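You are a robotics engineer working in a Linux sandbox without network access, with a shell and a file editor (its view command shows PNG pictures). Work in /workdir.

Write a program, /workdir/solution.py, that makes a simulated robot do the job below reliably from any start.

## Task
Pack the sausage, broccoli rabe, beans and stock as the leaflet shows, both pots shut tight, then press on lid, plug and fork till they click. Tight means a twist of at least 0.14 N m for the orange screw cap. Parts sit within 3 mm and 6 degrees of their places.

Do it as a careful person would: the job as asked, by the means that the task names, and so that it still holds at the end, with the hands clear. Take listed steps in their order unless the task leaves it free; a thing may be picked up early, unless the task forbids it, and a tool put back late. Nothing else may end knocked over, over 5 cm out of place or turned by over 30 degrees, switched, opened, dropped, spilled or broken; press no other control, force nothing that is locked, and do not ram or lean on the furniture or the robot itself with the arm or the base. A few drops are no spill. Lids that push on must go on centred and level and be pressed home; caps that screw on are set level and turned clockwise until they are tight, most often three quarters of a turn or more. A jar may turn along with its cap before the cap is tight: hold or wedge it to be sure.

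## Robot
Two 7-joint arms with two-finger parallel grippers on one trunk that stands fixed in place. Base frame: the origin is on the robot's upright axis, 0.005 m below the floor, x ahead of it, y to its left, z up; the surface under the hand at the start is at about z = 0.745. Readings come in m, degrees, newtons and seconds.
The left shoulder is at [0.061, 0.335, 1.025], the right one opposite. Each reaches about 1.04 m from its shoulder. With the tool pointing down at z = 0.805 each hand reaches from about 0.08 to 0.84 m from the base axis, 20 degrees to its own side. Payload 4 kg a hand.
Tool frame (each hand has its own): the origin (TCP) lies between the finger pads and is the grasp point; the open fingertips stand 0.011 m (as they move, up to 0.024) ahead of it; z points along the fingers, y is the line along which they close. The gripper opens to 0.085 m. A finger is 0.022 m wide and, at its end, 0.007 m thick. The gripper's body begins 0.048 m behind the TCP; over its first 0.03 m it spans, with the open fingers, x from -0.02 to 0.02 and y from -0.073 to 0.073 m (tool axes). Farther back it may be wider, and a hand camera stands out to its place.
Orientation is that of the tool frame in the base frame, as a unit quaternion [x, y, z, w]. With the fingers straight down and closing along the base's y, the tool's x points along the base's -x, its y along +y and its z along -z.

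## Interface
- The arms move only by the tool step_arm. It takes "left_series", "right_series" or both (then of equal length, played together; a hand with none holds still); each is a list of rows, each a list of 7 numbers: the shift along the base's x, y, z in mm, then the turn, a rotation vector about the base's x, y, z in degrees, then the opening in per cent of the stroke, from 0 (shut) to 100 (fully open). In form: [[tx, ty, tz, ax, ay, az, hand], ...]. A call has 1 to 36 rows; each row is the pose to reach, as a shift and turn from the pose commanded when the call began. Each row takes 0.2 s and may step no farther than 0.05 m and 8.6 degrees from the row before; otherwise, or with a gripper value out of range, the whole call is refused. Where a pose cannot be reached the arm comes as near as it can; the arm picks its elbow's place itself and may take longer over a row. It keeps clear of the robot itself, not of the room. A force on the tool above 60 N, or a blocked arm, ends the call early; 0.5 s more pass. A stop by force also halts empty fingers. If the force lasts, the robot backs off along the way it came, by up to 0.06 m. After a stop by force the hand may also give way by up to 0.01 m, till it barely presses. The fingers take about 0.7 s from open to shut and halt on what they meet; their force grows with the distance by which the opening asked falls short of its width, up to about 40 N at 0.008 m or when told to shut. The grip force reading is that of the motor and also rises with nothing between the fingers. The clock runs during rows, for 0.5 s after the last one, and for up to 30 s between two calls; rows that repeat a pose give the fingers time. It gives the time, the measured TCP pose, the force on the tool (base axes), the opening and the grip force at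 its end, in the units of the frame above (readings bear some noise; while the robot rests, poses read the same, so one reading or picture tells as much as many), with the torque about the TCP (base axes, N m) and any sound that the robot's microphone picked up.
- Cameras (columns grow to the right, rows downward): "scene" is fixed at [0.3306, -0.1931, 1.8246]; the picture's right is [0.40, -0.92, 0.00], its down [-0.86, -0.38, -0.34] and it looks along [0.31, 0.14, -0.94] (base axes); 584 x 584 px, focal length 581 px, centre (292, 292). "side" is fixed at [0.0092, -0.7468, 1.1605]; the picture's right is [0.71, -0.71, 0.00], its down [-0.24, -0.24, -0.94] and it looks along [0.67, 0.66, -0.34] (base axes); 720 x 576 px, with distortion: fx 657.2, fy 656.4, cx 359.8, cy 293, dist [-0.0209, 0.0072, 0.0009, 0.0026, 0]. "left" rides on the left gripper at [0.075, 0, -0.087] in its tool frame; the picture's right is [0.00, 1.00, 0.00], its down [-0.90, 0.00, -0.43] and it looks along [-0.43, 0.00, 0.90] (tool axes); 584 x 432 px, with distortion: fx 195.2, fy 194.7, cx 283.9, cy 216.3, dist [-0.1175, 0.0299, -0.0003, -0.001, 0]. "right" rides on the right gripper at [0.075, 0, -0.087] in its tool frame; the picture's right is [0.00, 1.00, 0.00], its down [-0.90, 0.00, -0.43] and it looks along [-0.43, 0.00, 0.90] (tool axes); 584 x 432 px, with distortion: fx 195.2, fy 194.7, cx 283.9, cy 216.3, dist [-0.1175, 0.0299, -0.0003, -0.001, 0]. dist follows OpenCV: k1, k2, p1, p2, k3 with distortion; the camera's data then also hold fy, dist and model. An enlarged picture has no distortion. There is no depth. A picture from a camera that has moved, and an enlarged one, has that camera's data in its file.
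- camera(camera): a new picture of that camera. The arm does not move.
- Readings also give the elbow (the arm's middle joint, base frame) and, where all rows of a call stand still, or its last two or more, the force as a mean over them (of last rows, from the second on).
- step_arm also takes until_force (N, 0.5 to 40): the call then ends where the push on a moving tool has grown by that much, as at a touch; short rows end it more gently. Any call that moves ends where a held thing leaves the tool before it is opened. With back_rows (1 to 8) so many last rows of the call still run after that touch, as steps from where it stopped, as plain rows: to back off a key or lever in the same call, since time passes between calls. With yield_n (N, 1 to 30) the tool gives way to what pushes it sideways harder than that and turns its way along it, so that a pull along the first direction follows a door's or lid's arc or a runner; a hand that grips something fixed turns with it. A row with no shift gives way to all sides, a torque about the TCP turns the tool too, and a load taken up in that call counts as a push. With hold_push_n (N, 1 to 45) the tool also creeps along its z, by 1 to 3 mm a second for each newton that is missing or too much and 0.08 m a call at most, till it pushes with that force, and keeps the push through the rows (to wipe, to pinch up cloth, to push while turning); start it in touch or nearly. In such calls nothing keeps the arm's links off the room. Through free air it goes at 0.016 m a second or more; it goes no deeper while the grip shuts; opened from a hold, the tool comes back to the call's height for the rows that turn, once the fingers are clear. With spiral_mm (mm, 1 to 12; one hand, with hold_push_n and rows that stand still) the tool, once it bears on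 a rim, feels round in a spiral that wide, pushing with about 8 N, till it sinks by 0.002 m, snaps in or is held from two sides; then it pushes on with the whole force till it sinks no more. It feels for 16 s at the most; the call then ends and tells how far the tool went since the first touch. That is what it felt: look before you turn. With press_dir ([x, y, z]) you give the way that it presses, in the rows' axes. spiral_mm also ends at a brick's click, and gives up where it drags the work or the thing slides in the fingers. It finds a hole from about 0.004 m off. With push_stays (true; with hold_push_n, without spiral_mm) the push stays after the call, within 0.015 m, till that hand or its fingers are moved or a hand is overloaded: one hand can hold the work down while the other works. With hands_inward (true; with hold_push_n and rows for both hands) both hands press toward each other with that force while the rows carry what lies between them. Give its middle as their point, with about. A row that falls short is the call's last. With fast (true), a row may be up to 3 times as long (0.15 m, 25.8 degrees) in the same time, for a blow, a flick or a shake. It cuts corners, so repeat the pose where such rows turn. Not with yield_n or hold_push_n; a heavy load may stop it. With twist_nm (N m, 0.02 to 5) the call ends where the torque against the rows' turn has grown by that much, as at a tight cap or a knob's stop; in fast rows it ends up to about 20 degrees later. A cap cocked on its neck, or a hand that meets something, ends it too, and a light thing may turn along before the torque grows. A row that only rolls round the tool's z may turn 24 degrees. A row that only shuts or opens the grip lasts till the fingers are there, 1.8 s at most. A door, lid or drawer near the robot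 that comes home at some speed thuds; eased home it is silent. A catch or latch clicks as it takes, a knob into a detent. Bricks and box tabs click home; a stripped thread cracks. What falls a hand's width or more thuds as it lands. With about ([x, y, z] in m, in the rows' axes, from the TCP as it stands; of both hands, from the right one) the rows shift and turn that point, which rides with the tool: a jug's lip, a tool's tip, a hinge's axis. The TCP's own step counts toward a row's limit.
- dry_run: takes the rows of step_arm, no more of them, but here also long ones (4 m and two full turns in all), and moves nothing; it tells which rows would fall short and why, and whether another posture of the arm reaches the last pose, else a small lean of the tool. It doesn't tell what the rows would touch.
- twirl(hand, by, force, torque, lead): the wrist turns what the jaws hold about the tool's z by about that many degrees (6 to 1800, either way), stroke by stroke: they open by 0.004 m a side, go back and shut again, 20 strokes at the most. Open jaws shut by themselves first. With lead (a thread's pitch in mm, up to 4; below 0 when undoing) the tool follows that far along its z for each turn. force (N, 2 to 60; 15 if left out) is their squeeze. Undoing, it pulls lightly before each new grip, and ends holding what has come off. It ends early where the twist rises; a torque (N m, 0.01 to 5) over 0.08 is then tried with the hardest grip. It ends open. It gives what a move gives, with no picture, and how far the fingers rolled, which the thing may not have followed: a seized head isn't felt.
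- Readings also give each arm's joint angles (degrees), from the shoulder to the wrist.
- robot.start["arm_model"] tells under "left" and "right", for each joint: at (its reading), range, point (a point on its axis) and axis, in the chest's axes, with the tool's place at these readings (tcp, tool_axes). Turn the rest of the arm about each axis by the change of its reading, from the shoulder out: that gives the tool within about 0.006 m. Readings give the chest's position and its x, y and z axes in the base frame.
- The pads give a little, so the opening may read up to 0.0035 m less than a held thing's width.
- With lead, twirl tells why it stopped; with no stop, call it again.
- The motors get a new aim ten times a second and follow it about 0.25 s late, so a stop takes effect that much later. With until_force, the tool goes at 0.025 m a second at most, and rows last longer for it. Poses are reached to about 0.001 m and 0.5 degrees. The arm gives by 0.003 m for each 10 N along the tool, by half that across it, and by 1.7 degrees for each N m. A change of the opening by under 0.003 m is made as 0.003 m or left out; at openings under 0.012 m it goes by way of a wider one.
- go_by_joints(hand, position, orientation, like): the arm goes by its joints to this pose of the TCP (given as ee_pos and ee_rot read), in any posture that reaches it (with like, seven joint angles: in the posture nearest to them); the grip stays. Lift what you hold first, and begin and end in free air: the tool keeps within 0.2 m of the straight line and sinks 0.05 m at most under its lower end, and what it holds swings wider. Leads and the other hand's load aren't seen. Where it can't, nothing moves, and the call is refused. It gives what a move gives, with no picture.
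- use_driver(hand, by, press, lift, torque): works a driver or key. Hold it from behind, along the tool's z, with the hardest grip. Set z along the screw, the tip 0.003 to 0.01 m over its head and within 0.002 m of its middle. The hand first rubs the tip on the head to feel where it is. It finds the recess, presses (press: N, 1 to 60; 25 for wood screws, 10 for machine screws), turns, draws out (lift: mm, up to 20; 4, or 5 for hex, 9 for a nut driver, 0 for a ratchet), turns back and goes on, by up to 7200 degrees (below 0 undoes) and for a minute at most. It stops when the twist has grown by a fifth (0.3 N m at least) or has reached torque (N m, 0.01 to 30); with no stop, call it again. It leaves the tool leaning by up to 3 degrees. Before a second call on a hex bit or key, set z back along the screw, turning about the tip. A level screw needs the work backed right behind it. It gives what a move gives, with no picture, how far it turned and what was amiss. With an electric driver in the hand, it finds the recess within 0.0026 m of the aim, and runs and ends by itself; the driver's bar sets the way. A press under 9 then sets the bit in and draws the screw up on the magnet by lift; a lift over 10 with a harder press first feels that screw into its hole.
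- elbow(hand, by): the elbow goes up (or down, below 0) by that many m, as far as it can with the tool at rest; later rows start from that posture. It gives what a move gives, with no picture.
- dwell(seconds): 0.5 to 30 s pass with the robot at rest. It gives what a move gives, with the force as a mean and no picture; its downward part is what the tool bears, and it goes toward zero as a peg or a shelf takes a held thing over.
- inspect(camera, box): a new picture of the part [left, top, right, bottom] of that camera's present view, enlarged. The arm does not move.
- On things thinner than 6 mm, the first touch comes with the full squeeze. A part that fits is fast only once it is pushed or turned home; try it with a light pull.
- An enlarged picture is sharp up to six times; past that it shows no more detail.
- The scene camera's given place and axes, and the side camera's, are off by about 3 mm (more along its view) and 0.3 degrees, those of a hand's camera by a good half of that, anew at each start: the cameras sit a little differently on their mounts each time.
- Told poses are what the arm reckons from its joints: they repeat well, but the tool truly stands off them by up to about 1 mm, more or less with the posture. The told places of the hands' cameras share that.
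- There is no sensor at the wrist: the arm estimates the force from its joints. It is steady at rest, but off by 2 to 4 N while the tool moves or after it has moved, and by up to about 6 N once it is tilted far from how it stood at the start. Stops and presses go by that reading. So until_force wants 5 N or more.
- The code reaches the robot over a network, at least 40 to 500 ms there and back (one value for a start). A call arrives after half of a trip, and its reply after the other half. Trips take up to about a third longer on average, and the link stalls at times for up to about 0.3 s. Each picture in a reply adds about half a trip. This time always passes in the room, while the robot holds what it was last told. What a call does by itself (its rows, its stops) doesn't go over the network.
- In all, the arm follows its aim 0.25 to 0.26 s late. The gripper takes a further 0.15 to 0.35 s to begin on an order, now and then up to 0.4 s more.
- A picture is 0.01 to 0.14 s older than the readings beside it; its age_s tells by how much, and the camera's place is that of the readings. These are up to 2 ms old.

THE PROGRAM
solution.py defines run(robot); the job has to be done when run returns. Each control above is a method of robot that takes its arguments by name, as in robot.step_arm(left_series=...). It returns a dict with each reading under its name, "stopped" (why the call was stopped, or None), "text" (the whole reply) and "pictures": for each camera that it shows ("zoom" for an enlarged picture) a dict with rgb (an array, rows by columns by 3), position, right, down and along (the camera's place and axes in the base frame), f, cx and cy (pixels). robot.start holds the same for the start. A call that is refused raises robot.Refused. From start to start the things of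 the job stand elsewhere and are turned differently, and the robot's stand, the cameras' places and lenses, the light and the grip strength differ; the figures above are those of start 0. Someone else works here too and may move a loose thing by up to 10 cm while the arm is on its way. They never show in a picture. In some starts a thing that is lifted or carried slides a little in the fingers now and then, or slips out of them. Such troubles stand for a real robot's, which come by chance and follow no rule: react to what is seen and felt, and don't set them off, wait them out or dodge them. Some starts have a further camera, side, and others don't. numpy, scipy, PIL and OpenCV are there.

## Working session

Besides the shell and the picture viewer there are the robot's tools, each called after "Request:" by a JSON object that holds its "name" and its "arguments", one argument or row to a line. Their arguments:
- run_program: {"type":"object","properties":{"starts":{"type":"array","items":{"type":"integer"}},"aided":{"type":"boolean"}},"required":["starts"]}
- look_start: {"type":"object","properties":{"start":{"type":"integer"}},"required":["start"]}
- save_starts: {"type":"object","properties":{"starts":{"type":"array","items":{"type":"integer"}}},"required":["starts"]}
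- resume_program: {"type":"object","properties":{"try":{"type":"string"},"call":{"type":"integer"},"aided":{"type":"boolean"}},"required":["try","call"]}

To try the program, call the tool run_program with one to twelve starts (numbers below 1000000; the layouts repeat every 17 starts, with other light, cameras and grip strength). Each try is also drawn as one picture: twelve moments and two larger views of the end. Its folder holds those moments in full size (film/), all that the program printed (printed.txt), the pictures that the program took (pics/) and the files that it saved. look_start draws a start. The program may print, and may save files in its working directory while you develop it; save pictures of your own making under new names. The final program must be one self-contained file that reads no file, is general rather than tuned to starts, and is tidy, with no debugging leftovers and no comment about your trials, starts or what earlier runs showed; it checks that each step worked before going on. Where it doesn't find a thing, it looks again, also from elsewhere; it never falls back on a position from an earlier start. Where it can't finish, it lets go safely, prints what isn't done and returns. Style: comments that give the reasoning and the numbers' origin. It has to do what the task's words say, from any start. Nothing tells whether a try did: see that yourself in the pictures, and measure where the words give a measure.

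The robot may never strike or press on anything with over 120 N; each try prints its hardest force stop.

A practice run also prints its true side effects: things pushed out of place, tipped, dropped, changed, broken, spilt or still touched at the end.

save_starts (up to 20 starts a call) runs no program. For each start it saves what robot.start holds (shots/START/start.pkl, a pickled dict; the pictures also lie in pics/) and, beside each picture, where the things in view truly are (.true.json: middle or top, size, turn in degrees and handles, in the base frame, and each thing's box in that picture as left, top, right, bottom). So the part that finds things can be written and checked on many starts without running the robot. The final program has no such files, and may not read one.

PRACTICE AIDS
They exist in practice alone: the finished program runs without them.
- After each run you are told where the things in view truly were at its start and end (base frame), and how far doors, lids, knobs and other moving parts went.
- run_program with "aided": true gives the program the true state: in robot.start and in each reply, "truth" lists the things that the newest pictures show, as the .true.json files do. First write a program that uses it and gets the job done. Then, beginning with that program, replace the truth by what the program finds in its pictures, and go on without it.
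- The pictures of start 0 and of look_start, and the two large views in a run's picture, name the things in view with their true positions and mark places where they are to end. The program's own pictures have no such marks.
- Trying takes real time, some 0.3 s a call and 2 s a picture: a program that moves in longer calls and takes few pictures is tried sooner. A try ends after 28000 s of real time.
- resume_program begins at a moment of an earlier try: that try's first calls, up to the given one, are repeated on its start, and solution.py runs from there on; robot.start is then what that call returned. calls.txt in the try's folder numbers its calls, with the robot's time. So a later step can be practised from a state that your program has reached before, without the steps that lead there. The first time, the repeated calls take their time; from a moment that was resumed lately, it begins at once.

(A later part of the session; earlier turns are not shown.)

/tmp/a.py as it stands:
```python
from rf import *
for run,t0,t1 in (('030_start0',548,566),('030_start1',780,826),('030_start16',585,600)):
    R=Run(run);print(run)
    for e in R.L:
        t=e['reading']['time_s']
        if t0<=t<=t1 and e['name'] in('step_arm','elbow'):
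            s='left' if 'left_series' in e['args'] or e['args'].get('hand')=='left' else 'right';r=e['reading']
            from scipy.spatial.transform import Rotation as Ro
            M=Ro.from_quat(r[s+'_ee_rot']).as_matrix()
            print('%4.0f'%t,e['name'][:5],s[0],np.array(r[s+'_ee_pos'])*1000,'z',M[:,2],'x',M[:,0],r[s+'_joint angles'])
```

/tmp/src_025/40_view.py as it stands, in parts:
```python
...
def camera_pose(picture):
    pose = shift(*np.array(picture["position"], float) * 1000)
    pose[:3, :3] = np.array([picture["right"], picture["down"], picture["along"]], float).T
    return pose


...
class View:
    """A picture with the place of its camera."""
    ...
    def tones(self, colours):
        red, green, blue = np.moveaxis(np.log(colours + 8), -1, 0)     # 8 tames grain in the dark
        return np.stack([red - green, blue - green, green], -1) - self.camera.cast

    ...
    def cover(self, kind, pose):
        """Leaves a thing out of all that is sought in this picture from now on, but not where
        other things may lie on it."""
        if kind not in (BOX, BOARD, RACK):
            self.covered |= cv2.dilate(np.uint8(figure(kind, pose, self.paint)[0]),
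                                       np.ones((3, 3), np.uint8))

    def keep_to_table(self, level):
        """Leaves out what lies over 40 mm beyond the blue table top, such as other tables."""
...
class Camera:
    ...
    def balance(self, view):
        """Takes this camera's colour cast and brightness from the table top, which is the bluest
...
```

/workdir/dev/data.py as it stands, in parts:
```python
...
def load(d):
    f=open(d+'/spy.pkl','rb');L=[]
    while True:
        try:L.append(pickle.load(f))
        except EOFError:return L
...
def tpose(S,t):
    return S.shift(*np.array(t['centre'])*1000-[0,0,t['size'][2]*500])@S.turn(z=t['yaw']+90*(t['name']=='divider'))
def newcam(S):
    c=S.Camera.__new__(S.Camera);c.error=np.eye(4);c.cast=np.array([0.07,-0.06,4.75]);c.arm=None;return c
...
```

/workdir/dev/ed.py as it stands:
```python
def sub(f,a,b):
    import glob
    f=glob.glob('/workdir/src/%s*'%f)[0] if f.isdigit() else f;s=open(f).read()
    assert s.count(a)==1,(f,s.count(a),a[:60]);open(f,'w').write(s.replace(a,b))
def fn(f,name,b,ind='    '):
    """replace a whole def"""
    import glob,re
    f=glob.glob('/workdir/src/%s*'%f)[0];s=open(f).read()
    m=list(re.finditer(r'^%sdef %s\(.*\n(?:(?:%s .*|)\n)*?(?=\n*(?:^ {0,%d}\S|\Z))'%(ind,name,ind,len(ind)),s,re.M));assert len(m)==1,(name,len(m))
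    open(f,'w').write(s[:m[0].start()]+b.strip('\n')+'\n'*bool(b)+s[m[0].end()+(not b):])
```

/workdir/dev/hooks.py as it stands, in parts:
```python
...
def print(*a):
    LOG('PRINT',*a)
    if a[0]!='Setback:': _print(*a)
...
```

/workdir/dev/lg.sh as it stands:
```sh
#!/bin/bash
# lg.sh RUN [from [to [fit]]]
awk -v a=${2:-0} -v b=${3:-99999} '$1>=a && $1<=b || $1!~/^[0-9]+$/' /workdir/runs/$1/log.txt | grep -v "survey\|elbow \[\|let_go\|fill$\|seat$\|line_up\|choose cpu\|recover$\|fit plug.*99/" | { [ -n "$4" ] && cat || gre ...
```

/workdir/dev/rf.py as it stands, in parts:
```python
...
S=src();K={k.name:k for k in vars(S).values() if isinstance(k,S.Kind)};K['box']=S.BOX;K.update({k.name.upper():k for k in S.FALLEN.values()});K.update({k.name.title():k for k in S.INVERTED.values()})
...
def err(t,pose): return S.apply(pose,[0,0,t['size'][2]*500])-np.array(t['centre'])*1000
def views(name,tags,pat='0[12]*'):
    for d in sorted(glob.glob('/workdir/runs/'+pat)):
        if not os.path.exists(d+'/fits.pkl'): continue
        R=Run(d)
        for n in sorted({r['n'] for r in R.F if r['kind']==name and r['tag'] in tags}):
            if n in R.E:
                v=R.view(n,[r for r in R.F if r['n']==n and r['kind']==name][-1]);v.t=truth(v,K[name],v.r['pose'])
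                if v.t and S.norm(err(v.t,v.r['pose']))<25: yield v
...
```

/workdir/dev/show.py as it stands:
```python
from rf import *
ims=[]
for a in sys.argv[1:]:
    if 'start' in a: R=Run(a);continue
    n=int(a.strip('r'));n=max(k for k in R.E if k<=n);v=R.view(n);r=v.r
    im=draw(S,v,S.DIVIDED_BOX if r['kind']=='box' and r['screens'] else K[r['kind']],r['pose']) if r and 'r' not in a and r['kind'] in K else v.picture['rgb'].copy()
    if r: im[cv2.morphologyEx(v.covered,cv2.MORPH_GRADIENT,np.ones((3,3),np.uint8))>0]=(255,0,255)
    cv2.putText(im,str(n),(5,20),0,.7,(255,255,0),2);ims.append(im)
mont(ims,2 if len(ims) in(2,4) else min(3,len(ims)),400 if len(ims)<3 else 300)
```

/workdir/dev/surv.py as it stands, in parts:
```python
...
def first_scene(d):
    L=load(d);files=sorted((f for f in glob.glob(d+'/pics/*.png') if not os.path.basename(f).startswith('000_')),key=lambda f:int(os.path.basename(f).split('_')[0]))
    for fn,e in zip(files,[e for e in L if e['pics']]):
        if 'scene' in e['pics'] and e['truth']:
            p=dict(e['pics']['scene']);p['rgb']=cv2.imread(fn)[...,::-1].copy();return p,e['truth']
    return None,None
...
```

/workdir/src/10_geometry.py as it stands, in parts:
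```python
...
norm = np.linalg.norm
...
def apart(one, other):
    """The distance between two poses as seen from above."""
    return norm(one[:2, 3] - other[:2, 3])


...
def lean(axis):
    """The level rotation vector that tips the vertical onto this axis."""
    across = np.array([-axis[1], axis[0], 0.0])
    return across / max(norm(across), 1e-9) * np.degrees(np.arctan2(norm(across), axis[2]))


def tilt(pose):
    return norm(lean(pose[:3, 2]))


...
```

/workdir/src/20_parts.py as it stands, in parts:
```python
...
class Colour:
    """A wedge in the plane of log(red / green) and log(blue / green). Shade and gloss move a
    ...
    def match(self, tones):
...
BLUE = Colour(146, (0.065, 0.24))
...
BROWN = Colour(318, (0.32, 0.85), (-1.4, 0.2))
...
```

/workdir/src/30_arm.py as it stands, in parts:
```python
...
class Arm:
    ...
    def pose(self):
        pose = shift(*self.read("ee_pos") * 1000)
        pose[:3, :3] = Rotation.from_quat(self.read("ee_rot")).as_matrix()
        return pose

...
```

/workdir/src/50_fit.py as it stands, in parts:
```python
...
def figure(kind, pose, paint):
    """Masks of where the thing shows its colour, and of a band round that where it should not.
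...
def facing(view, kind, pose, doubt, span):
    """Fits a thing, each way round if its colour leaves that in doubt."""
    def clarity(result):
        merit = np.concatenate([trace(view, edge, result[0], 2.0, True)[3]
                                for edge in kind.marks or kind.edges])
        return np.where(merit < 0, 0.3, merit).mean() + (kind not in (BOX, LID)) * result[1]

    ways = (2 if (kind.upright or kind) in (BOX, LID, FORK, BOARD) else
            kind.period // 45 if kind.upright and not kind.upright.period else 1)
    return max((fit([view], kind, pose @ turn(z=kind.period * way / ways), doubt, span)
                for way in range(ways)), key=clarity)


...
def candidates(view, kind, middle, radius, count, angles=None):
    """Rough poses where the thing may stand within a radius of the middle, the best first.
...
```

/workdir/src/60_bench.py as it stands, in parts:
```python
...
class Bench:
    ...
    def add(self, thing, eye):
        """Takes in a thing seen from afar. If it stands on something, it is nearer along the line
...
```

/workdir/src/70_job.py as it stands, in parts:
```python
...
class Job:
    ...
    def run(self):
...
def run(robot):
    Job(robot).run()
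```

```bash
cd /workdir/dev && cp /tmp/a.py a.py && OMP_NUM_THREADS=1 python a.py; grep -h "would meet" ../runs/030_start*/log.txt | cut -c1-330 | head -12
```

```text
030_start0
 549 step_ r [689.5 -89.4 784.2] z [ 0.  0. -1.] x [0.5 0.9 0. ] [21.6, 64.5, 2.3, 46.4, -2.2, 69.1, 40.5]
 550 step_ r [689.5 -89.4 784.2] z [ 0.  0. -1.] x [0.5 0.9 0. ] [21.6, 64.5, 2.3, 46.4, -2.2, 69.1, 40.5]
 554 step_ r [520.  -78.8 928.5] z [-0. -0. -1.] x [ 1. -0. -0.] [38.7, 35.1, 17.3, 80.7, -10.8, 66.0, -19.9]
 556 step_ l [ 249.9  650.3 1000.5] z [ 0.  0. -1.] x [0.5 0.9 0. ] [-59.7, 11.6, -0.2, 102.2, 0.1, 66.2, -0.5]
 561 step_ l [584.2 101.4 995. ] z [-0.  0. -1.] x [0.1 1.  0. ] [20.7, 38.8, -6.1, 60.4, 4.0, 81.2, -110.9]
 562 step_ l [558.4   6.3 993.7] z [ 0. -0. -1.] x [ 0.  1. -0.] [30.5, 42.0, -5.1, 54.6, 3.0, 83.2, -122.0]
 563 step_ l [557.9   5.9 993.7] z [ 0. -0. -1.] x [ 0.  1. -0.] [30.5, 41.9, -5.1, 54.7, 3.0, 83.2, -122.0]
 564 step_ r [521.3 -82.4 928.5] z [-0.  0. -1.] x [ 1. -0. -0.] [37.5, 34.9, 17.0, 81.1, -11.7, 65.7, -19.3]
030_start1
 781 step_ r [514.3  82.6 916.2] z [ 0.3  0.  -0.9] x [0.9 0.  0.3] [75.2, 44.6, 47.5, 80.6, -23.3, 51.4, -29.1]
 782 step_ r [514.5  82.5 915.9] z [ 0.3  0.  -0.9] x [0.9 0.  0.3] [75.1, 44.6, 47.4, 80.6, -23.3, 51.5, -29.1]
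 783 elbow r [514.7  82.6 916.1] z [ 0.3  0.  -0.9] x [0.9 0.  0.3] [64.4, 40.0, 26.3, 80.0, -3.1, 48.7, -43.8]
 785 step_ l [ 250.3  650.2 1000.3] z [ 0. -0. -1.] x [ 0.5  0.9 -0. ] [-58.3, 11.7, 1.6, 102.2, -0.6, 66.2, 0.2]
 790 step_ l [540.4 207.5 982.7] z [ 0.  -0.1 -1. ] x [ 0.4 -0.9  0.1] [-14.8, 31.2, -38.9, 84.5, 12.8, 66.1, 44.0]
 792 step_ l [533.8 126.  976.4] z [-0.  -0.1 -1. ] x [ 0.  -1.   0.1] [-6.2, 36.7, -43.2, 78.7, 17.2, 70.3, 53.0]
 794 elbow l [533.2 127.  976.5] z [-0.  -0.1 -1. ] x [ 0.  -1.   0.1] [2.5, 32.6, -26.2, 79.2, 5.8, 68.7, 62.2]
 795 step_ l [533.3 125.9 973.7] z [-0.  -0.2 -1. ] x [ 0.  -1.   0.2] [2.4, 32.8, -26.2, 79.6, 5.6, 68.1, 62.3]
 796 step_ l [530.7 108.4 978.8] z [-0.  -0.2 -1. ] x [ 0.  -1.   0.2] [2.7, 32.1, -26.8, 80.3, 3.8, 66.3, 63.1]
 798 step_ l [531.9 108.5 979.7] z [ 0.  -0.2 -1. ] x [-0.  -1.   0.2] [2.5, 31.7, -26.9, 80.8, 4.0, 65.4, 63.5]
 799 step_ l [531.9 108.5 979.6] z [ 0.  -0.2 -1. ] x [-0.  -1.   0.2] [2.5, 31.7, -26.9, 80.8, 4.0, 65.4, 63.5]
 800 step_ l [529.9 107.5 978.7] z [-0.  -0.2 -1. ] x [-0.  -1.   0.2] [2.5, 32.4, -27.0, 79.9, 3.7, 66.8, 63.6]
 802 step_ l [532.4 108.8 979.5] z [ 0.  -0.2 -1. ] x [-0.  -1.   0.2] [2.6, 31.7, -26.8, 80.9, 4.1, 65.3, 63.4]
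 803 step_ l [532.3 108.8 979.6] z [ 0.  -0.2 -1. ] x [-0.  -1.   0.2] [2.6, 31.6, -26.8, 80.9, 4.1, 65.3, 63.4]
 804 step_ l [529.9 106.9 979.2] z [-0.  -0.2 -1. ] x [-0.  -1.   0.2] [2.6, 32.4, -27.0, 79.8, 3.6, 66.8, 63.6]
 806 step_ l [532.4 108.1 979.6] z [ 0.  -0.2 -1. ] x [-0.  -1.   0.2] [2.5, 31.7, -26.9, 80.8, 4.0, 65.3, 63.5]
 807 step_ l [532.4 108.1 979.6] z [ 0.  -0.2 -1. ] x [-0.  -1.   0.2] [2.5, 31.7, -26.9, 80.8, 4.0, 65.3, 63.5]
 808 step_ l [529.9 106.8 979.3] z [-0.  -0.2 -1. ] x [-0.  -1.   0.2] [2.3, 32.2, -27.2, 80.1, 3.5, 66.5, 64.0]
 810 step_ l [532.6 108.1 979.5] z [ 0.  -0.2 -1. ] x [-0.  -1.   0.2] [2.7, 31.7, -26.8, 80.7, 4.2, 65.4, 63.4]
 811 step_ l [532.6 108.1 979.6] z [ 0.  -0.2 -1. ] x [-0.  -1.   0.2] [2.7, 31.7, -26.8, 80.7, 4.2, 65.4, 63.4]
 812 step_ l [533.  108.6 979.4] z [ 0.  -0.2 -1. ] x [-0.  -1.   0.2] [2.6, 31.7, -26.8, 80.8, 4.2, 65.3, 63.4]
 813 step_ l [533.  108.6 979.4] z [ 0.  -0.2 -1. ] x [-0.  -1.   0.2] [2.6, 31.7, -26.8, 80.8, 4.2, 65.3, 63.4]
 814 step_ l [ 531.5  114.9 1002.9] z [ 0.  -0.2 -1. ] x [-0.  -1.   0.2] [3.0, 30.5, -26.6, 77.8, 4.6, 70.0, 63.1]
 820 step_ l [ 318.4  603.3 1010.9] z [ 0. -0. -1.] x [0.8 0.6 0. ] [-37.1, 11.1, 13.2, 101.0, -4.3, 67.8, 13.7]
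 822 step_ l [ 239.4  635.2 1010.7] z [ 0. -0. -1.] x [ 0.5  0.9 -0. ] [-42.4, 8.7, 20.4, 104.3, -3.5, 67.6, 3.5]
 825 step_ r [514.7  82.8 916.1] z [ 0.3  0.  -0.9] x [ 0.9 -0.   0.3] [64.7, 40.0, 26.5, 80.1, -3.1, 48.6, -44.2]
030_start16
 587 step_ l [483.5 119.9 921. ] z [-0.  0. -1.] x [ 1.  0. -0.] [31.2, 29.0, 7.4, 92.1, -4.1, 59.4, -22.7]
 589 step_ r [ 250.4 -650.  1000. ] z [ 0. -0. -1.] x [ 0.5 -0.9  0. ] [-12.8, 16.6, 59.9, 103.8, -15.4, 68.3, 17.4]
 595 step_ r [ 575.8 -184.3  988.9] z [ 0.1  0.2 -1. ] x [0.7 0.7 0.2] [21.7, 27.3, 19.3, 84.4, -23.0, 63.1, 52.3]
 597 step_ r [515.6  38.5 985.8] z [ 0.   0.3 -0.9] x [0.2 0.9 0.3] [35.4, 31.9, 7.6, 77.3, -22.1, 61.5, 60.6]
 598 step_ r [515.4  39.1 985.7] z [ 0.   0.3 -0.9] x [0.1 0.9 0.3] [35.3, 32.0, 7.4, 77.2, -22.1, 61.6, 61.0]
 599 step_ l [483.6 119.9 920.9] z [-0.  0. -1.] x [ 1.  0. -0.] [31.2, 29.1, 7.4, 92.1, -4.1, 59.4, -22.7]
  562    #311 step_arm ['left hand out of reach, approached as far as the arm can: row 3 (row 3: the arm would meet the other arm; short by 0.013 m and 0.0 degrees)']
  563    #312 step_arm ['left hand out of reach, approached as far as the arm can: row 1 (row 1: the arm would meet the other arm; short by 0.013 m and 0.0 degrees)']
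  795    #427 step_arm ['left hand out of reach, approached as far as the arm can: row 2 (row 2: the arm would meet the other arm; short by 0.004 m and 0.0 degrees)']
  814    #442 step_arm ['left hand out of reach, approached as far as the arm can: row 3 (row 3: the arm would meet the other arm; short by 0.005 m and 0.0 degrees)']
  597    #273 step_arm ['right hand out of reach, approached as far as the arm can: row 8 (row 8: the arm would meet the other arm; short by 0.03 m and 4.0 degrees)']
  598    #274 step_arm ['right hand out of reach, approached as far as the arm can: row 1 (row 1: the arm would meet the other arm; short by 0.012 m and 2.0 degrees)']
  752    #326 step_arm ['right hand out of reach, approached as far as the arm can: row 8 (row 8: the arm would meet the other arm; short by 0.03 m and 4.0 degrees)']
  753    #327 step_arm ['right hand out of reach, approached as far as the arm can: row 1 (row 1: the arm would meet the other arm; short by 0.012 m and 2.0 degrees)']
 2310    #853 step_arm ['left hand out of reach, approached as far as the arm can: row 4 (row 4: the arm would meet the other arm; short by 0.03 m and 5.0 degrees)']
 2312    #855 step_arm ['left hand out of reach, approached as far as the arm can: row 1 (row 1: the arm would meet the other arm; short by 0.013 m and 2.0 degrees)']
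  668    #395 step_arm ['left hand out of reach, approached as far as the arm can: row 16 (row 16: the arm would meet the other arm; short by 0.008 m and 0.0 degrees)']
  669    #396 step_arm ['left hand out of reach, approached as far as the arm can: row 1 (row 1: the arm would meet the other arm; short by 0.014 m and 1.0 degrees)']
```

```bash
cd /workdir/dev && python - <<'E'
from ed import *
sub('10','''    return norm(lean(pose[:3, 2]))''','''    return np.degrees(np.arctan2(norm(pose[:2, 2]), pose[2, 2]))''')
sub('50','''            kind.period // 45 if kind.upright and not kind.upright.period else 1)''','''            8 if kind.period and kind.upright and not kind.upright.period else 1)''')
E
./lg.sh 030_start3 140 480 fit | grep -v "rate" | awk '{k=$2" "$3" "$4; if(k==p&&$2=="fit"){c++; if(c>2) next} else c=0; p=k; print}' | head -120
```

```text
 145 lower -> True [-0.5 -0.2 0.2 0.2 0 -0.5] F [-0.6 -0.9 0.2] gap 32.5
 145 fit divider #87 1 span 4 sup 0.95 d [0.2 0.2 -0.4 0 0 0] err [0.4 -0.1 0.1] tilt 0/0
 145 fit divider #87 2 span 4 sup 0.97 d [0.1 0.1 -0.2 0 0 0] err [0.3 -0.3 0.3] tilt 0/0
 147 lower -> True [0.3 -0.1 0.1 0.2 0 -0.5] F [-0.7 -0.7 -0.2] gap 32.5
 149 pick -> gap 3.9 F 33.1 cost 2.08 [-38.5 459.4 800.6 0 0 -60.2] drop 0
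 154 fit divider #92 1 span 8 sup 1.0 d [0 0 -0.9 0 0.1 0] err [0.5 -0.9 -0.8] tilt 0/0
 154 fit box #93 1 span 4 sup 0.98 d [0 -0.6 0 0 0 -0.1] err [0.7 -1.0 0.4] tilt 0/0
 160 lower -> True [0.4 0.2 2.2 -0.1 0.2 -0.1] F [-0.3 0.8 3.9] gap 3.9
 164 fit box #99 1 span 4 sup 0.99 d [-0.2 -0.4 0.1 0 0 -0.1] err [0.5 -1.4 0.5] tilt 0/0
 164 fit divider #100 1 span 8 sup 0.97 d [0 0.1 0 0 0 -0.1] err [0.6 -0.5 0.4] tilt 0/0
 164 check -> 0.03 [-0.1 0 0 0 0 -0.1]
 164 pick ===== sausage left cost 4.9 [15.7 463.4 777.0 0 0 -16.6] [-27.1 560.5 787.6 0 0 -67.2]
 173 fit sausage #103 1 span 8 sup 0.35 d [-1.1 1.2 -1.0 0 -1.2 -0.5] err [-40.3 649.7 -12.7] yaw 29 tilt 1/0
 173 fit sausage #103 1 span 16 sup 0.35 d [-1.1 1.2 -1.0 0 -1.2 -0.5] err [-40.3 649.7 -12.7] yaw 29 tilt 1/0
 173 fit sausage #103 1 span 4 sup 0.34 d [0.6 -0.1 0 0 0 0.1] err [-39.0 649.6 -11.7] yaw 29 tilt 0/0
 173 pick -> REPLAN
 173 examine sausage [506.0 456.6 745.8]
 179 fit sausage #108 1 span 8 sup 0.36 d [-1.1 -0.7 0 0 0 0.2] err [-40.1 648.8 -11.6] yaw 29 tilt 0/0
 179 fit sausage #108 2 span 16 sup 0.08 d [-0.6 -3.1 0.5 0 -0.8 6.6] err [-40.9 645.7 -11.2] yaw 35 tilt 1/0
 179 fit sausage #108 2 span 16 sup 0.2 d [-1.3 0.2 -0.9 -0.1 -3.1 -2.8] err [-42.0 648.8 -12.3] yaw 26 tilt 22/0
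 179 PRINT Setback: the sausage is not where it was seen
 187 examine sausage [506.1 455.4 745.8]
 196 fit sausage #120 1 span 8 sup 0.36 d [-1.3 0.6 0 0 0 -0.2] err [-40.3 649.0 -11.7] yaw 29 tilt 0/0
 196 fit sausage #120 2 span 16 sup 0.14 d [-0.1 -1.5 -9.8 -0.1 -3.8 1.4] err [-41.2 647.5 -21.5] yaw 30 tilt 4/0
 196 fit sausage #120 2 span 16 sup 0.21 d [-1.4 0.2 -0.8 -0.1 -2.9 -2.9] err [-42.2 649.0 -12.2] yaw 26 tilt 22/0
 196 PRINT Setback: the sausage is not where it was seen
 201 examine sausage [628.1 -254.6 757.8]
 215 fit sausage #136 1 span 8 sup 0.96 d [-0.6 -0.9 0 0 0 0] err [0.5 -0.5 0.3] tilt 0/0
 215 fit sausage #136 2 span 16 sup 0.09 d [10.9 0.1 2.2 0.1 0 -4.0] err [11.4 -0.4 2.5] yaw -4 tilt 0/0
 215 fit sausage #136 2 span 16 sup 0.2 d [13.7 0.6 9.5 1.5 0 0.2] err [14.2 -0.2 10.0] tilt 24/0
 215 examine -> sausage z 24.57 err [0.3 -0.5 12.5] tilt 15/0
 215 pick ===== sausage right cost 5.8 [7.0 571.4 800.4 15.3 -2.2 82.5] [35.9 682.5 783.6 0 0 49.8]
 226 fit sausage #139 1 span 4 sup 0.71 d [-1.6 1.2 0.1 -0.3 0 1.3] err [-1.2 0.8 12.6] yaw 1 tilt 15/0
 232 lower -> True [-0.3 -0.1 0 0.2 0 -0.2] F [-1.2 0.2 -0.9] gap 48.4
 232 fit sausage #143 1 span 4 sup 0.69 d [-0.7 1.0 0 -0.1 0 1.1] err [-1.8 1.9 12.7] yaw 2 tilt 15/0
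 232 fit sausage #143 2 span 4 sup 0.68 d [-0.5 0.9 0 -0.2 0 0.8] err [-1.6 1.7 12.6] yaw 2 tilt 15/0
 234 lower -> True [0.1 -0.1 0.5 -0.2 -0.2 0] F [1.6 0.3 0.3] gap 48.4
 247 #152 step_arm ['stopped in row 1 (right hand): the held thing left the tool']
 249 PRINT Setback: the jaws missed the sausage
 260 examine sausage [625.3 -250.1 770.5]
 271 fit sausage #166 1 span 8 sup 0.59 d [-0.8 0.2 -0.1 0 0 -1.5] err [-1.5 5.1 12.9] yaw 1 tilt 0/0
 271 fit sausage #166 2 span 16 sup 0.59 d [0.3 -1.0 0.2 10.9 0 1.5] err [-1.2 1.7 12.9] yaw 3 tilt 11/0
 271 fit sausage #166 2 span 16 sup 0.9 d [2.1 0.1 -13.5 19.5 0.2 -1.3] err [0.7 1.1 0.5] tilt 5/0
 271 examine -> sausage z 12.24 err [0.7 1.1 0.5] tilt 5/0
 271 pick ===== sausage right cost 6.2 [7.8 572.2 789.1 -5.4 1.2 81.0] [35.9 682.5 783.6 0 0 49.8]
 282 fit sausage #169 1 span 4 sup 0.86 d [-0.6 1.1 -0.8 0.3 0 0.6] err [0 2.2 -0.2] tilt 5/0
 288 lower -> True [-0.4 -0.1 -0.3 0.1 0.3 0] F [0.4 -0.9 1.0] gap 47.9
 288 fit sausage #174 1 span 4 sup 0.8 d [0 1.5 -0.5 0.1 0 0] err [0 3.6 -0.7] tilt 5/0
 288 fit sausage #174 2 span 4 sup 0.93 d [0 -1.3 -1.1 0.7 0 0.1] err [0.1 0.7 -1.3] tilt 5/0
 290 lower -> True [-0.1 0 0.4 0.1 0 0] F [-0.3 0.8 0] gap 47.9
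 292 pick -> gap 24.1 F 5.8 cost 6.99 [7.8 571.4 787.3 -4.5 1.0 81.7] drop 3.0
 296 PRINT Setback: the right arm was stopped: DROP 5
 297 fit sausage #181 1 span 8 sup 0.07 d [0 0 0.5 0 0 0] err [10.3 62.0 60.6] tilt 4/0
 297 fit sausage #181 1 span 16 sup 0.26 d [0.2 -0.2 6.8 0.8 0 -0.7] err [10.5 61.7 66.8] yaw -1 tilt 3/0
 300 peek
 314 examine sausage [923.0 -454.3 745.8]
 328 fit sausage #202 1 span 8 sup 0.37 d [1.1 -3.3 0 0 0 -0.1] err [296.1 -208.6 -11.6] yaw -90 tilt 0/0
 328 fit sausage #202 2 span 16 sup 0.37 d [4.3 -2.8 -14.5 0 0 0] err [300.4 -211.4 -26.1] yaw 90 tilt 0/0
 328 fit sausage #202 2 span 16 sup 0.37 d [6.2 -2.8 -15.7 -0.4 -24.3 0] err [297.1 -211.4 -26.2] yaw -90 tilt 1/0
 328 PRINT Setback: the sausage is not where it was seen
 338 examine sausage [629.5 -248.6 757.8]
 350 fit sausage #218 1 span 8 sup 0.97 d [-0.7 -0.8 0 0 0 -0.1] err [0.8 -0.3 0.3] tilt 0/0
 350 fit sausage #218 2 span 16 sup 0.25 d [7.5 0.5 0.6 -1.5 -0.1 12.6] err [8.3 0.5 0.9] yaw 13 tilt 2/0
 350 fit sausage #218 2 span 16 sup 0.16 d [8.1 0.3 1.4 0.5 -0.1 -8.7] err [9.7 -0.2 1.8] yaw -9 tilt 24/0
 350 examine -> sausage z 41.35 err [-1.0 10.5 25.8] yaw -4 tilt 47/0
 350 pick ===== sausage left cost 5.7 [-44.3 794.5 808.6 -36.4 -29.0 -51.1] [-25.2 610.6 783.6 0 0 -69.1]
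 376 fit sausage #226 1 span 4 sup 0.61 d [0.3 -0.9 0.1 0.2 0 1.5] err [-0.8 9.6 25.9] yaw -3 tilt 46/0
 382 lower -> True [0.2 0.3 -0.4 -0.3 0.2 -0.2] F [-0.5 -0.3 1.1] gap 47.9
 382 fit sausage #231 1 span 4 sup 0.54 d [-1.1 1.4 -0.2 -0.1 0 -1.9] err [-1.6 10.9 25.6] yaw -5 tilt 46/0
 382 fit sausage #231 2 span 4 sup 0.52 d [-0.4 0.1 0 0.1 0 -0.6] err [-1.2 9.6 25.9] yaw -3 tilt 46/0
 384 lower -> True [0.3 0.2 0 -0.4 0.2 -0.3] F [-0.3 -1.2 0.7] gap 47.9
 397 PRINT Setback: the jaws missed the sausage
 412 examine sausage [923.2 -454.3 745.8]
 426 fit sausage #258 1 span 8 sup 0.37 d [0.3 -3.2 0 0 0 -0.2] err [295.5 -208.5 -11.6] yaw 90 tilt 0/0
 426 fit sausage #258 2 span 16 sup 0.38 d [4.1 -2.8 -14.3 0 -0.2 0] err [299.5 -211.2 -25.9] yaw 90 tilt 0/0
 426 fit sausage #258 2 span 16 sup 0.37 d [6.2 -2.8 -15.5 -0.4 -24.3 0] err [296.5 -211.2 -25.9] yaw 90 tilt 1/0
 426 PRINT Setback: the sausage is not where it was seen
 436 examine sausage [783.2 729.8 745.9]
 447 fit sausage #274 1 span 8 sup 0.17 d [0 -3.9 0 0 0 -1.0] err [238.2 918.9 -11.7] yaw 65 tilt 0/0
 447 fit sausage #274 2 span 16 sup 0.31 d [2.0 -4.8 3.1 -0.5 0.9 -7.1] err [240.4 914.3 -8.5] yaw 58 tilt 1/0
 447 fit sausage #274 2 span 16 sup 0.25 d [6.8 -2.6 -1.7 -0.3 0.5 -4.4] err [245.3 916.1 -13.4] yaw 60 tilt 26/0
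 447 PRINT Setback: the sausage is not where it was seen
 454 examine sausage [783.1 729.8 745.9]
 463 fit sausage #288 1 span 8 sup 0.18 d [-0.3 -3.9 0 0 0 -0.1] err [237.8 918.9 -11.7] yaw 66 tilt 0/0
 463 fit sausage #288 2 span 16 sup 0.32 d [2.7 -4.4 2.2 0 0.1 -8.1] err [240.5 914.5 -9.4] yaw 58 tilt 0/0
 463 fit sausage #288 2 span 16 sup 0.39 d [0.3 -5.7 -0.9 2.0 -2.8 -6.8] err [237.9 912.3 -12.3] yaw 59 tilt 22/0
 463 PRINT Setback: the sausage is not where it was seen
 470 examine sausage [784.7 693.6 745.9]
 479 fit sausage #303 1 span 8 sup 0.27 d [-1.4 3.0 0 0 0 -0.4] err [238.3 889.6 -11.7] yaw 63 tilt 0/0
 479 fit sausage #303 2 span 16 sup 0.25 d [-1.8 4.5 5.0 0.5 -0.8 5.8] err [236.3 894.0 -6.7] yaw 69 tilt 1/0
 479 fit sausage #303 2 span 16 sup 0.28 d [-0.2 4.4 0.5 4.7 -7.3 3.3] err [236.4 893.2 -10.5] yaw 66 tilt 16/0
 479 PRINT Setback: the sausage is not where it was seen
 479 PRINT SKIP
 479 pick ===== broccoli rabe right cost 0.64 [5.2 429.5 795.8 0 0 -4.6] [32.7 584.9 787.5 0 0 8.0]
 File "solution.py" line 2323 in run
 try: _run(_Spy(robot))
 ~~~~^^^^^^^^^^^^^
 File "solution.py" line 2299 in run
 Job(robot).run()
 ~~~~~~~~~~~~~~^^
 File "solution.py" line 2394 in _judged
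 _jr(s);T=s.robot.camera(camera='scene').get('truth')
 ~~~^^^
 File "solution.py" line 2286 in run
 self.persist(lambda: self.advance(step) 5 + 3 * len(step))
 ~~~~~~~~~~~~^^^^^^^^^^^^^^^^^^^^^^^^^^^^^^^^^^^^^^^^^^^^^^^
 File "solution.py" line 2426 in persist
 try: _pe(s,action,min(tries,12))
 ~~~^^^^^^^^^^^^^^^^^^^^^^^^
 File "solution.py" line 2206 in persist
 if action():
 ~~~~~~^^
 File "solution.py" line 2286 in <lambda>
 self.persist(lambda: self.advance(step) 5 + 3 * len(step))
 ~~~~~~~~~~~~^^^^^^
 File "solution.py" line 2264 in advance
 self.fill(thing plan place)
 ~~~~~~~~~^^^^^^^^^^^^^^^^^^^^
 File "solution.py" line 2365 in g
 try: r=f(self,*a,**k)
```

```bash
cd /workdir/dev && grep "rate sausage\|rate board" ../runs/030_start3/log.txt | head -24 | cut -c1-150; grep "survey ->" ../runs/030_start3/log.txt | head -1 | cut -c1-900; for r in ../runs/02[0-9]_start3; do echo $r; grep "rate sausage" $r/log.txt | head -4 | cut -c1-120; done; python show.py 030_start3 136 218 103 202
```

```text
   64     fit rate board #30 like 0.85 sup 0.93 score 1.22 
   64     fit rate sausage #41 like 0.82 sup 1.0 score 1.23 err [1.7, 0.4, 0.3] yaw -0 tilt 0/0
   64     fit rate sausage #42 like 0.6 sup 0.98 score 0.89 err [6.6, -0.5, -11.6] yaw 0 tilt 0/0
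   64     fit rate sausage #43 like 0.44 sup 0.46 score 0.42 err [-38.9, 648.4, -11.7] yaw 29 tilt 0/0
   64     fit rate sausage #44 like 0.39 sup 0.55 score 0.41 err [295.7, -199.3, -11.7] yaw 89 tilt 0/0
   64     fit rate sausage #45 like 0.29 sup 0.71 score 0.35 err [238.9, 923.3, -11.6] yaw 66 tilt 0/0
   64     fit rate sausage #46 like 0.33 sup 0.09 score 0.19 err [98.1, -216.6, -11.7] yaw 24 tilt 0/0
  187     fit rate sausage #113 like 0.44 sup 0.46 score 0.42 err [-38.9, 648.4, -11.7] yaw 29 tilt 0/0
  187     fit rate sausage #114 like 0.3 sup 0.69 score 0.36 err [228.5, 915.8, -11.7] yaw 66 tilt 0/0
  187     fit rate sausage #115 like 0.4 sup 0.55 score 0.41 err [295.6, -199.3, -11.7] yaw 89 tilt 0/0
  187     fit rate sausage #116 like 0.33 sup 0.09 score 0.19 err [101.8, -216.5, -11.7] yaw 25 tilt 0/0
  201     fit rate sausage #125 like 0.44 sup 0.46 score 0.42 err [-38.9, 648.4, -11.7] yaw 29 tilt 0/0
  201     fit rate sausage #126 like 0.31 sup 0.75 score 0.39 err [234.6, 920.2, -11.6] yaw 66 tilt 0/0
  201     fit rate sausage #127 like 0.38 sup 0.54 score 0.4 err [294.6, -199.3, -11.7] yaw 89 tilt 0/0
  201     fit rate sausage #128 like 0.41 sup 0.95 score 0.59 err [6.7, -0.7, -11.6] yaw -0 tilt 0/0
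  201     fit rate sausage #129 like 0.33 sup 0.11 score 0.2 err [102.7, -216.7, -11.7] yaw 24 tilt 0/0
  306     fit rate sausage #185 like 0.41 sup 0.29 score 0.32 err [8.4, 13.3, -11.7] yaw 26 tilt 0/0
  306     fit rate sausage #185 like 0.34 sup 0.12 score 0.21 err [-11.8, -32.5, -11.7] yaw -87 tilt 0/0
  306     fit rate sausage #185 like 0.27 sup 0.36 score 0.23 err [-21.4, 11.4, -11.7] yaw -1 tilt 0/0
  306     fit rate sausage #185 like 0.43 sup 0.0 score 0.21 err [-14.7, -11.1, -11.7] yaw -24 tilt 0/0
  306     fit rate sausage #185 like 0.45 sup 0.33 score 0.38 err [14.2, 13.7, 38.3] yaw 16 tilt 0/0
  306     fit rate sausage #185 like 0.28 sup 0.11 score 0.17 err [-9.6, -19.9, 38.3] yaw -72 tilt 0/0
  306     fit rate sausage #185 like 0.27 sup 0.12 score 0.17 err [-21.5, 35.2, 38.3] yaw -68 tilt 0/0
  314     fit rate sausage #191 like 0.43 sup 0.44 score 0.41 err [-38.9, 648.4, -11.7] yaw 29 tilt 0/0
   64   survey -> ('box', '[0.5, 0.2, 1.1] yaw -0 tilt 0/0') ('leaflet', '') ('box lid', '[-0.1, -0.7, 0.7] yaw 0 tilt 0/0') ('rack', '') ('divider', '[0.7, -0.4, 0.7] yaw 0 tilt 0/0') ('divider', '[1.1, -0.4, 0.7] yaw 0 tilt 0/0') ('board', '') ('green lid', '[1.5, -0.4, 0.4] yaw 0 tilt 0/0') ('orange cap', '[2.4, 0.7, 0.3] yaw -0 tilt 0/0') ('plug', '[0.3, -0.6, 0.8] yaw -0 tilt 0/0') ('broccoli rabe', '[2.7, -0.2, -3.1] yaw -0 tilt 0/20') ('broccoli rabe', '[2.8, -0.1, 0.8] yaw -0 tilt 0/0') ('broccoli rabe', '[2.1, 0.8, 0.8] yaw -0 tilt 0/0') ('sausage', '[1.7, 0.4, 0.3] yaw -0 tilt 0/0') ('sausage', '[1.9, -0.1, 0.3] yaw 0 tilt 0/0') ('sausage', '[-38.9, 648.4, -11.7] yaw 29 tilt 0/0') ('stock pot', '[0.7, 0.2, 0.9] yaw -0 tilt 0/0') ('bean pot', '[1.4, -0.3, 0.9] yaw 0 tilt 0/0') ('fork', '[1.0, -1.3, 0.3] yaw 0 tilt 0/0') ('wooden ring', '')
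../runs/020_start3
../runs/021_start3
../runs/023_start3
   65     fit rate sausage #35 like 0.77 sup 1.0 score 1.15 err [1.6, 0.7, 0.4] yaw -0 tilt 0/0
   65     fit rate sausage #36 like 0.68 sup 0.98 score 1.0 err [6.5, -0.2, -11.6] yaw 0 tilt 0/0
   65     fit rate sausage #37 like 0.61 sup 0.95 score 0.89 err [6.6, -0.5, -11.6] yaw -0 tilt 0/0
  184     fit rate sausage #100 like 0.57 sup 0.96 score 0.83 err [6.5, -1.2, -11.6] yaw 0 tilt 0/0
../runs/024_start3
   65     fit rate sausage #37 like 0.82 sup 1.0 score 1.23 err [1.7, 0.2, 0.2] yaw 0 tilt 0/0
   65     fit rate sausage #38 like 0.6 sup 0.97 score 0.88 err [6.6, -0.6, -11.7] yaw 0 tilt 0/0
   65     fit rate sausage #39 like 0.44 sup 0.46 score 0.42 err [-38.9, 648.4, -11.8] yaw 29 tilt 0/0
   65     fit rate sausage #40 like 0.41 sup 0.57 score 0.44 err [298.2, -199.4, -11.8] yaw 89 tilt 0/0
../runs/026_start3
   66     fit rate sausage #41 like 0.82 sup 1.0 score 1.23 err [1.9, 0.8, 0.4] yaw -0 tilt 0/0
   66     fit rate sausage #42 like 0.6 sup 0.97 score 0.88 err [6.8, -0.1, -11.6] yaw 0 tilt 0/0
   66     fit rate sausage #43 like 0.44 sup 0.46 score 0.42 err [-38.7, 648.9, -11.6] yaw 29 tilt 0/0
   66     fit rate sausage #44 like 0.39 sup 0.55 score 0.41 err [295.6, -198.9, -11.6] yaw 89 tilt 0/0
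../runs/028_start3
   64     fit rate sausage #41 like 0.82 sup 1.0 score 1.23 err [1.7, 0.4, 0.4] yaw -0 tilt 0/0
   64     fit rate sausage #42 like 0.6 sup 0.98 score 0.89 err [6.6, -0.5, -11.6] yaw 0 tilt 0/0
   64     fit rate sausage #43 like 0.44 sup 0.46 score 0.42 err [-38.9, 648.4, -11.6] yaw 29 tilt 0/0
   64     fit rate sausage #44 like 0.4 sup 0.55 score 0.42 err [296.9, -199.3, -11.6] yaw 89 tilt 0/0
../runs/029_start3
   64     fit rate sausage #41 like 0.82 sup 1.0 score 1.23 err [1.7, 0.4, 0.3] yaw -0 tilt 0/0
   64     fit rate sausage #42 like 0.6 sup 0.98 score 0.89 err [6.6, -0.5, -11.7] yaw 0 tilt 0/0
   64     fit rate sausage #43 like 0.44 sup 0.46 score 0.42 err [-38.9, 648.4, -11.7] yaw 29 tilt 0/0
   64     fit rate sausage #44 like 0.38 sup 0.55 score 0.4 err [295.1, -199.3, -11.7] yaw 89 tilt 0/0
```

View /tmp/s.png

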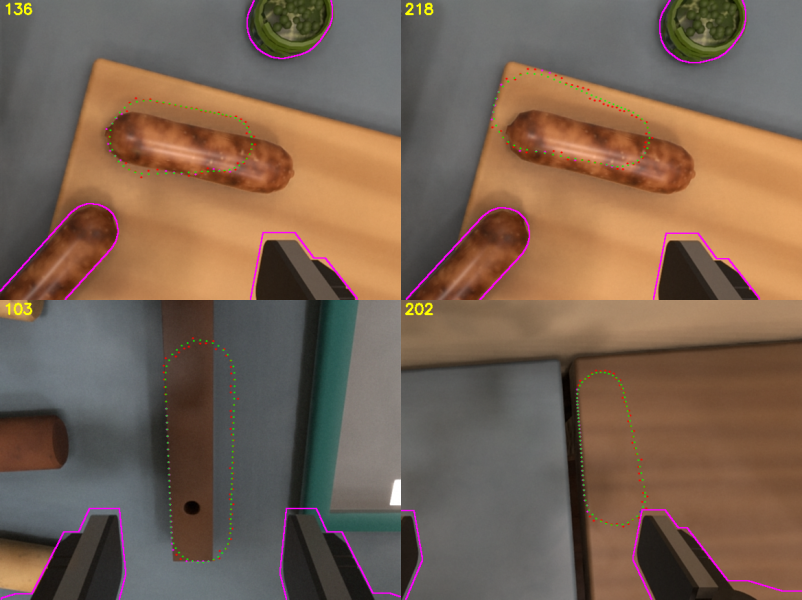

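```bash
cd /workdir/dev && cat > a.py <<'E'
from rf import *
import collections
D=[]
seen=collections.Counter()
for v in views('sausage',('measure',),'02[3-7]*'):
    key=(v.run.split('_')[1],v.e['args']['camera'])
    if seen[key]>=2 or abs(v.t['centre'][2]*1000-v.r['pose'][2,3]-12.5)>3 or S.norm(err(v.t,v.r['pose']))>4: continue
    ins,band=S.figure(S.SAUSAGE,v.r['pose'],v.paint)
    a=v.tones(v.rgb[ins&(v.covered==0)][::20]);b=v.tones(v.rgb[band&(v.covered==0)][::20])
    b=b[S.BLUE.match(b)<.3]
    if len(b)<.7*(band&(v.covered==0)).sum()/20: continue
    seen[key]+=1
    f=lambda t:np.c_[np.degrees(np.arctan2(t[:,1],t[:,0]))%360,S.norm(t[:,:2],axis=1),t[:,2]]
    D.append((key,a,b))
    if seen[key]==1:
        A,B=f(a),f(b);p=lambda x:' '.join('%6.2f'%y if abs(y)<9 else '%4.0f'%y for y in np.percentile(x,[15,85],axis=0).T.ravel())
        print('%-9s%s'%(key[0],key[1][0]),p(A),'|',p(B),'| %.2f %.2f'%(S.BROWN.match(a).mean(),S.BROWN.match(b).mean()))
pickle.dump(D,open('/tmp/D.pkl','wb'))
E
OMP_NUM_THREADS=1 python a.py
```

```text
start1   r  312  324   0.49   0.73  -0.80  -0.34 |  305  308   0.38   0.49  -0.42  -0.10 | 0.91 0.44
start2   l  311  324   0.48   0.71  -0.88  -0.45 |  304  309   0.40   0.47  -0.48  -0.20 | 0.89 0.58
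start3   r  312  324   0.47   0.75  -0.87  -0.27 |  305  308   0.41   0.51  -0.42   0.03 | 0.88 0.52
start5   l  312  323   0.48   0.73  -0.78  -0.20 |  304  310   0.40   0.48  -0.31   0.11 | 0.91 0.57
start7   r  312  326   0.46   0.72  -0.83  -0.28 |  303  308   0.39   0.48  -0.25   0.07 | 0.86 0.45
start10  r  311  322   0.53   0.75  -0.85  -0.41 |  305  309   0.44   0.49  -0.39   0.05 | 0.89 0.56
start11  r  311  323   0.51   0.75  -0.79  -0.36 |  304  308   0.43   0.50  -0.35  -0.04 | 0.87 0.46
start13  l  308  326   0.27   0.49  -1.14  -0.64 |  138  286   0.19   0.36  -0.68  -0.41 | 0.69 0.00
start13  r  310  325   0.34   0.59  -0.96  -0.40 |  295  312   0.19   0.33  -0.84  -0.13 | 0.79 0.04
start14  r  311  324   0.48   0.75  -0.80  -0.37 |  304  308   0.41   0.51  -0.32  -0.05 | 0.89 0.50
start6   l  311  320   0.52   0.75  -0.73  -0.26 |  304  308   0.42   0.48  -0.23   0.10 | 0.91 0.49
start9   r  312  321   0.55   0.75  -0.97  -0.50 |  305  316   0.31   0.49  -0.62  -0.17 | 0.93 0.41
start9   l  312  322   0.47   0.76  -0.91  -0.46 |  304  308   0.19   0.47  -0.61   0.05 | 0.87 0.38
start200 r  313  324   0.48   0.72  -0.96  -0.41 |  305  316   0.28   0.43  -0.91  -0.10 | 0.89 0.46
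start201 r  311  324   0.50   0.77  -0.87  -0.42 |  305  308   0.42   0.52  -0.40  -0.12 | 0.87 0.53
start202 r  312  324   0.45   0.74  -0.78  -0.21 |  304  308   0.40   0.51  -0.32   0.08 | 0.88 0.54
start203 l  311  325   0.43   0.72  -0.78  -0.24 |  303  309   0.34   0.44  -0.49   0.03 | 0.87 0.53
start205 r  312  324   0.50   0.76  -1.02  -0.53 |  304  308   0.42   0.51  -0.64  -0.27 | 0.88 0.41
start206 l  312  323   0.47   0.71  -0.73  -0.25 |  305  309   0.39   0.49  -0.27  -0.05 | 0.90 0.60
start207 r  312  323   0.52   0.73  -0.77  -0.28 |  305  308   0.44   0.51  -0.32   0.08 | 0.91 0.55
start209 l  312  324   0.45   0.71  -0.70  -0.07 |  304  309   0.39   0.46  -0.25   0.19 | 0.88 0.52
start210 l  312  320   0.51   0.74  -0.93  -0.42 |  301  307   0.41   0.49  -0.46  -0.07 | 0.92 0.38
start211 r  312  326   0.44   0.71  -0.79  -0.31 |  303  308   0.39   0.47  -0.32   0.16 | 0.86 0.46
```

```bash
cd /workdir/dev && cat surv.py; ls ../shots | tr '\n' ' '; nproc; cat > a.py <<'E'
from rf import *
D=pickle.load(open('/tmp/D.pkl','rb'))
for hue in (318,320,321,322,323,324,326):
  for sp in (.1,.15):
    C=S.Colour(hue+(sp-.1)*57,(0.32,0.85),(-1.4,0.2),spread=sp)
    r=np.array([(C.match(a).mean(),C.match(b).mean()) for k,a,b in D]);print(hue,sp,'%.2f %.2f'%tuple(r.mean(0)),np.percentile(r[:,0]-r[:,1],[0,10,50])*100)
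E
OMP_NUM_THREADS=1 python a.py
```

```text
"""real Job.survey on stored first scene pictures"""
from rf import *
import time,types
def first_scene(d):
    L=load(d);files=sorted((f for f in glob.glob(d+'/pics/*.png') if not os.path.basename(f).startswith('000_')),key=lambda f:int(os.path.basename(f).split('_')[0]))
    for fn,e in zip(files,[e for e in L if e['pics']]):
        if 'scene' in e['pics'] and e['truth']:
            p=dict(e['pics']['scene']);p['rgb']=cv2.imread(fn)[...,::-1].copy();return p,e['truth']
    return None,None
sc={};_seek=S.seek;lk=S.likeness;ft=S.fit
def f2(*a): r=ft(*a);f2.s=r[1];return r
def l2(v,K,P): r=lk(v,K,P);sc.setdefault(K,[]).append((r*(.5+f2.s),P));return r
S.fit=f2;S.likeness=l2
def survey(d):
    p,T=first_scene(d)
    if p is None: return
    sc.clear();c=newcam(S);c.look=lambda *a:S.View(c,p,c.error@S.camera_pose(p),[])
    j=S.Job.__new__(S.Job);j.arms=[];j.scene=c;j.bench=b=S.Bench();B=tpose(S,[t for t in T if t['name']=='supper box'][0]);b.level=B[2,3]
    b.things=[S.Thing(S.BOX,P) for P in j.spot(j.overlook(),S.BOX,1)]
    c.error=S.shift(*S.between(b.box.pose,B)[:3]);b.box.pose=B;t0=time.time();j.survey();line=os.path.basename(d)+' L%d'%(int(d.split('start')[1])%17)
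    im=p['rgb'].copy();v=b.overview
    for t in b.things:
        for q in v.pixels(S.outline(v,[S.apply(t.pose,x) for x in t.kind.edges[0].pieces],3)[0]): cv2.circle(im,tuple(np.int32(q.round())),0,(255,0,255))
    for t in T:
        if t['name'] in NAMES:
            k=getattr(S,NAMES[t['name']]);e=min([err(t,x.pose) for x in b.all(k)]+[np.ones(3)*999],key=S.norm)
            if S.norm(e)>7: line+=' %s%s'%(k.name[:5],np.int32(e).tolist())
    for k in (S.LEAFLET,S.BOARD,S.RACK):
        if not b.all(k): line+=' no '+k.name
    for k,r in sc.items():
        got=[x.pose for x in b.all(k)]
        if got and k in S.HOLDS:
            lo=min(max([s for s,P in r if S.apart(P,Q)<20]+[0]) for Q in got);hi=max([s for s,P in r if all(S.apart(P,Q)>20 for Q in got)]+[0])
            if lo-hi<.25: line+=' %s %d(%d'%(k.name[:4],100*lo,100*hi)
    print(line,'%.0fs'%(time.time()-t0),flush=True);return im,b,T
if __name__=='__main__':
    seen=set();ims=[]
    for pat in sys.argv[1:] or ['0']:
        for d in sorted(glob.glob('/workdir/runs/%s*'%pat))[::-1]:
            if d.split('start')[1] in seen or not os.path.exists(d+'/spy.pkl'): continue
            r=survey(d)
            if r: seen.add(d.split('start')[1]);ims.append(r[0])
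    mont(ims[:2],2,584)
0 1 10 11 12 13 14 15 16 2 3 4 5 6 7 8 9 2
318 0.1 0.87 0.43 [30.1 32.4 40.9]
318 0.15 0.88 0.42 [33.2 35.7 42.6]
320 0.1 0.83 0.27 [44.4 46.  54.9]
320 0.15 0.82 0.29 [43.  44.1 52.1]
321 0.1 0.79 0.20 [47.9 51.  58.9]
321 0.15 0.78 0.22 [45.4 48.  55.5]
322 0.1 0.74 0.14 [49.6 53.8 60.3]
322 0.15 0.73 0.16 [46.5 50.1 56.7]
323 0.1 0.68 0.09 [49.3 53.9 59.1]
323 0.15 0.68 0.11 [46.5 50.5 56.9]
324 0.1 0.62 0.06 [47.4 50.5 56.7]
324 0.15 0.62 0.08 [45.1 48.1 54.1]
326 0.1 0.49 0.02 [32.4 40.8 47. ]
326 0.15 0.50 0.03 [34.1 40.4 46.7]
```

```bash
cd /workdir/dev && cat > a.py <<'E'
from surv import *
import dataclasses
seen=set();out={h:[] for h in(318,320,321,322)}
for d in sorted(glob.glob('/workdir/runs/0*'))[::-1]:
    n=d.split('start')[1]
    if n in seen or not os.path.exists(d+'/spy.pkl'): continue
    p,T=first_scene(d)
    if p is None: continue
    seen.add(n);c=newcam(S);v=S.View(c,p,S.camera_pose(p),[]);c.balance(v);B=tpose(S,[t for t in T if t['name']=='supper box'][0]);v.keep_to_table(B[2,3])
    for t in T:
        if t['name'] in('orange screw cap','vent plug'): v.cover(getattr(S,NAMES[t['name']]),tpose(S,t))
    ts=[tpose(S,t) for t in T if 'saus' in t['name']];line='%4s'%n
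    for h in out:
        object.__setattr__(S.BROWN,'hue',h)
        C=S.candidates(v,S.SAUSAGE,np.array([600,0,B[2,3]]),750,10)
        ranks=[min([i for i,q in enumerate(C) if S.apart(q,P)<22]+[99]) for P in ts];out[h].append(max(ranks));line+=' %-12s'%sorted(ranks)
    if any(o[-1]>2 for o in out.values()): print(line,flush=True)
print(len(seen))
E
OMP_NUM_THREADS=1 python a.py
```

```text
   3 [0, 1, 6]    [0, 1, 2]    [0, 1, 2]    [0, 1, 2]   
  11 [0, 1, 4]    [0, 1, 2]    [0, 1, 2]    [0, 1, 2]   
 107 [0, 1, 3]    [0, 1, 2]    [0, 1, 2]    [0, 1, 2]   
34
```

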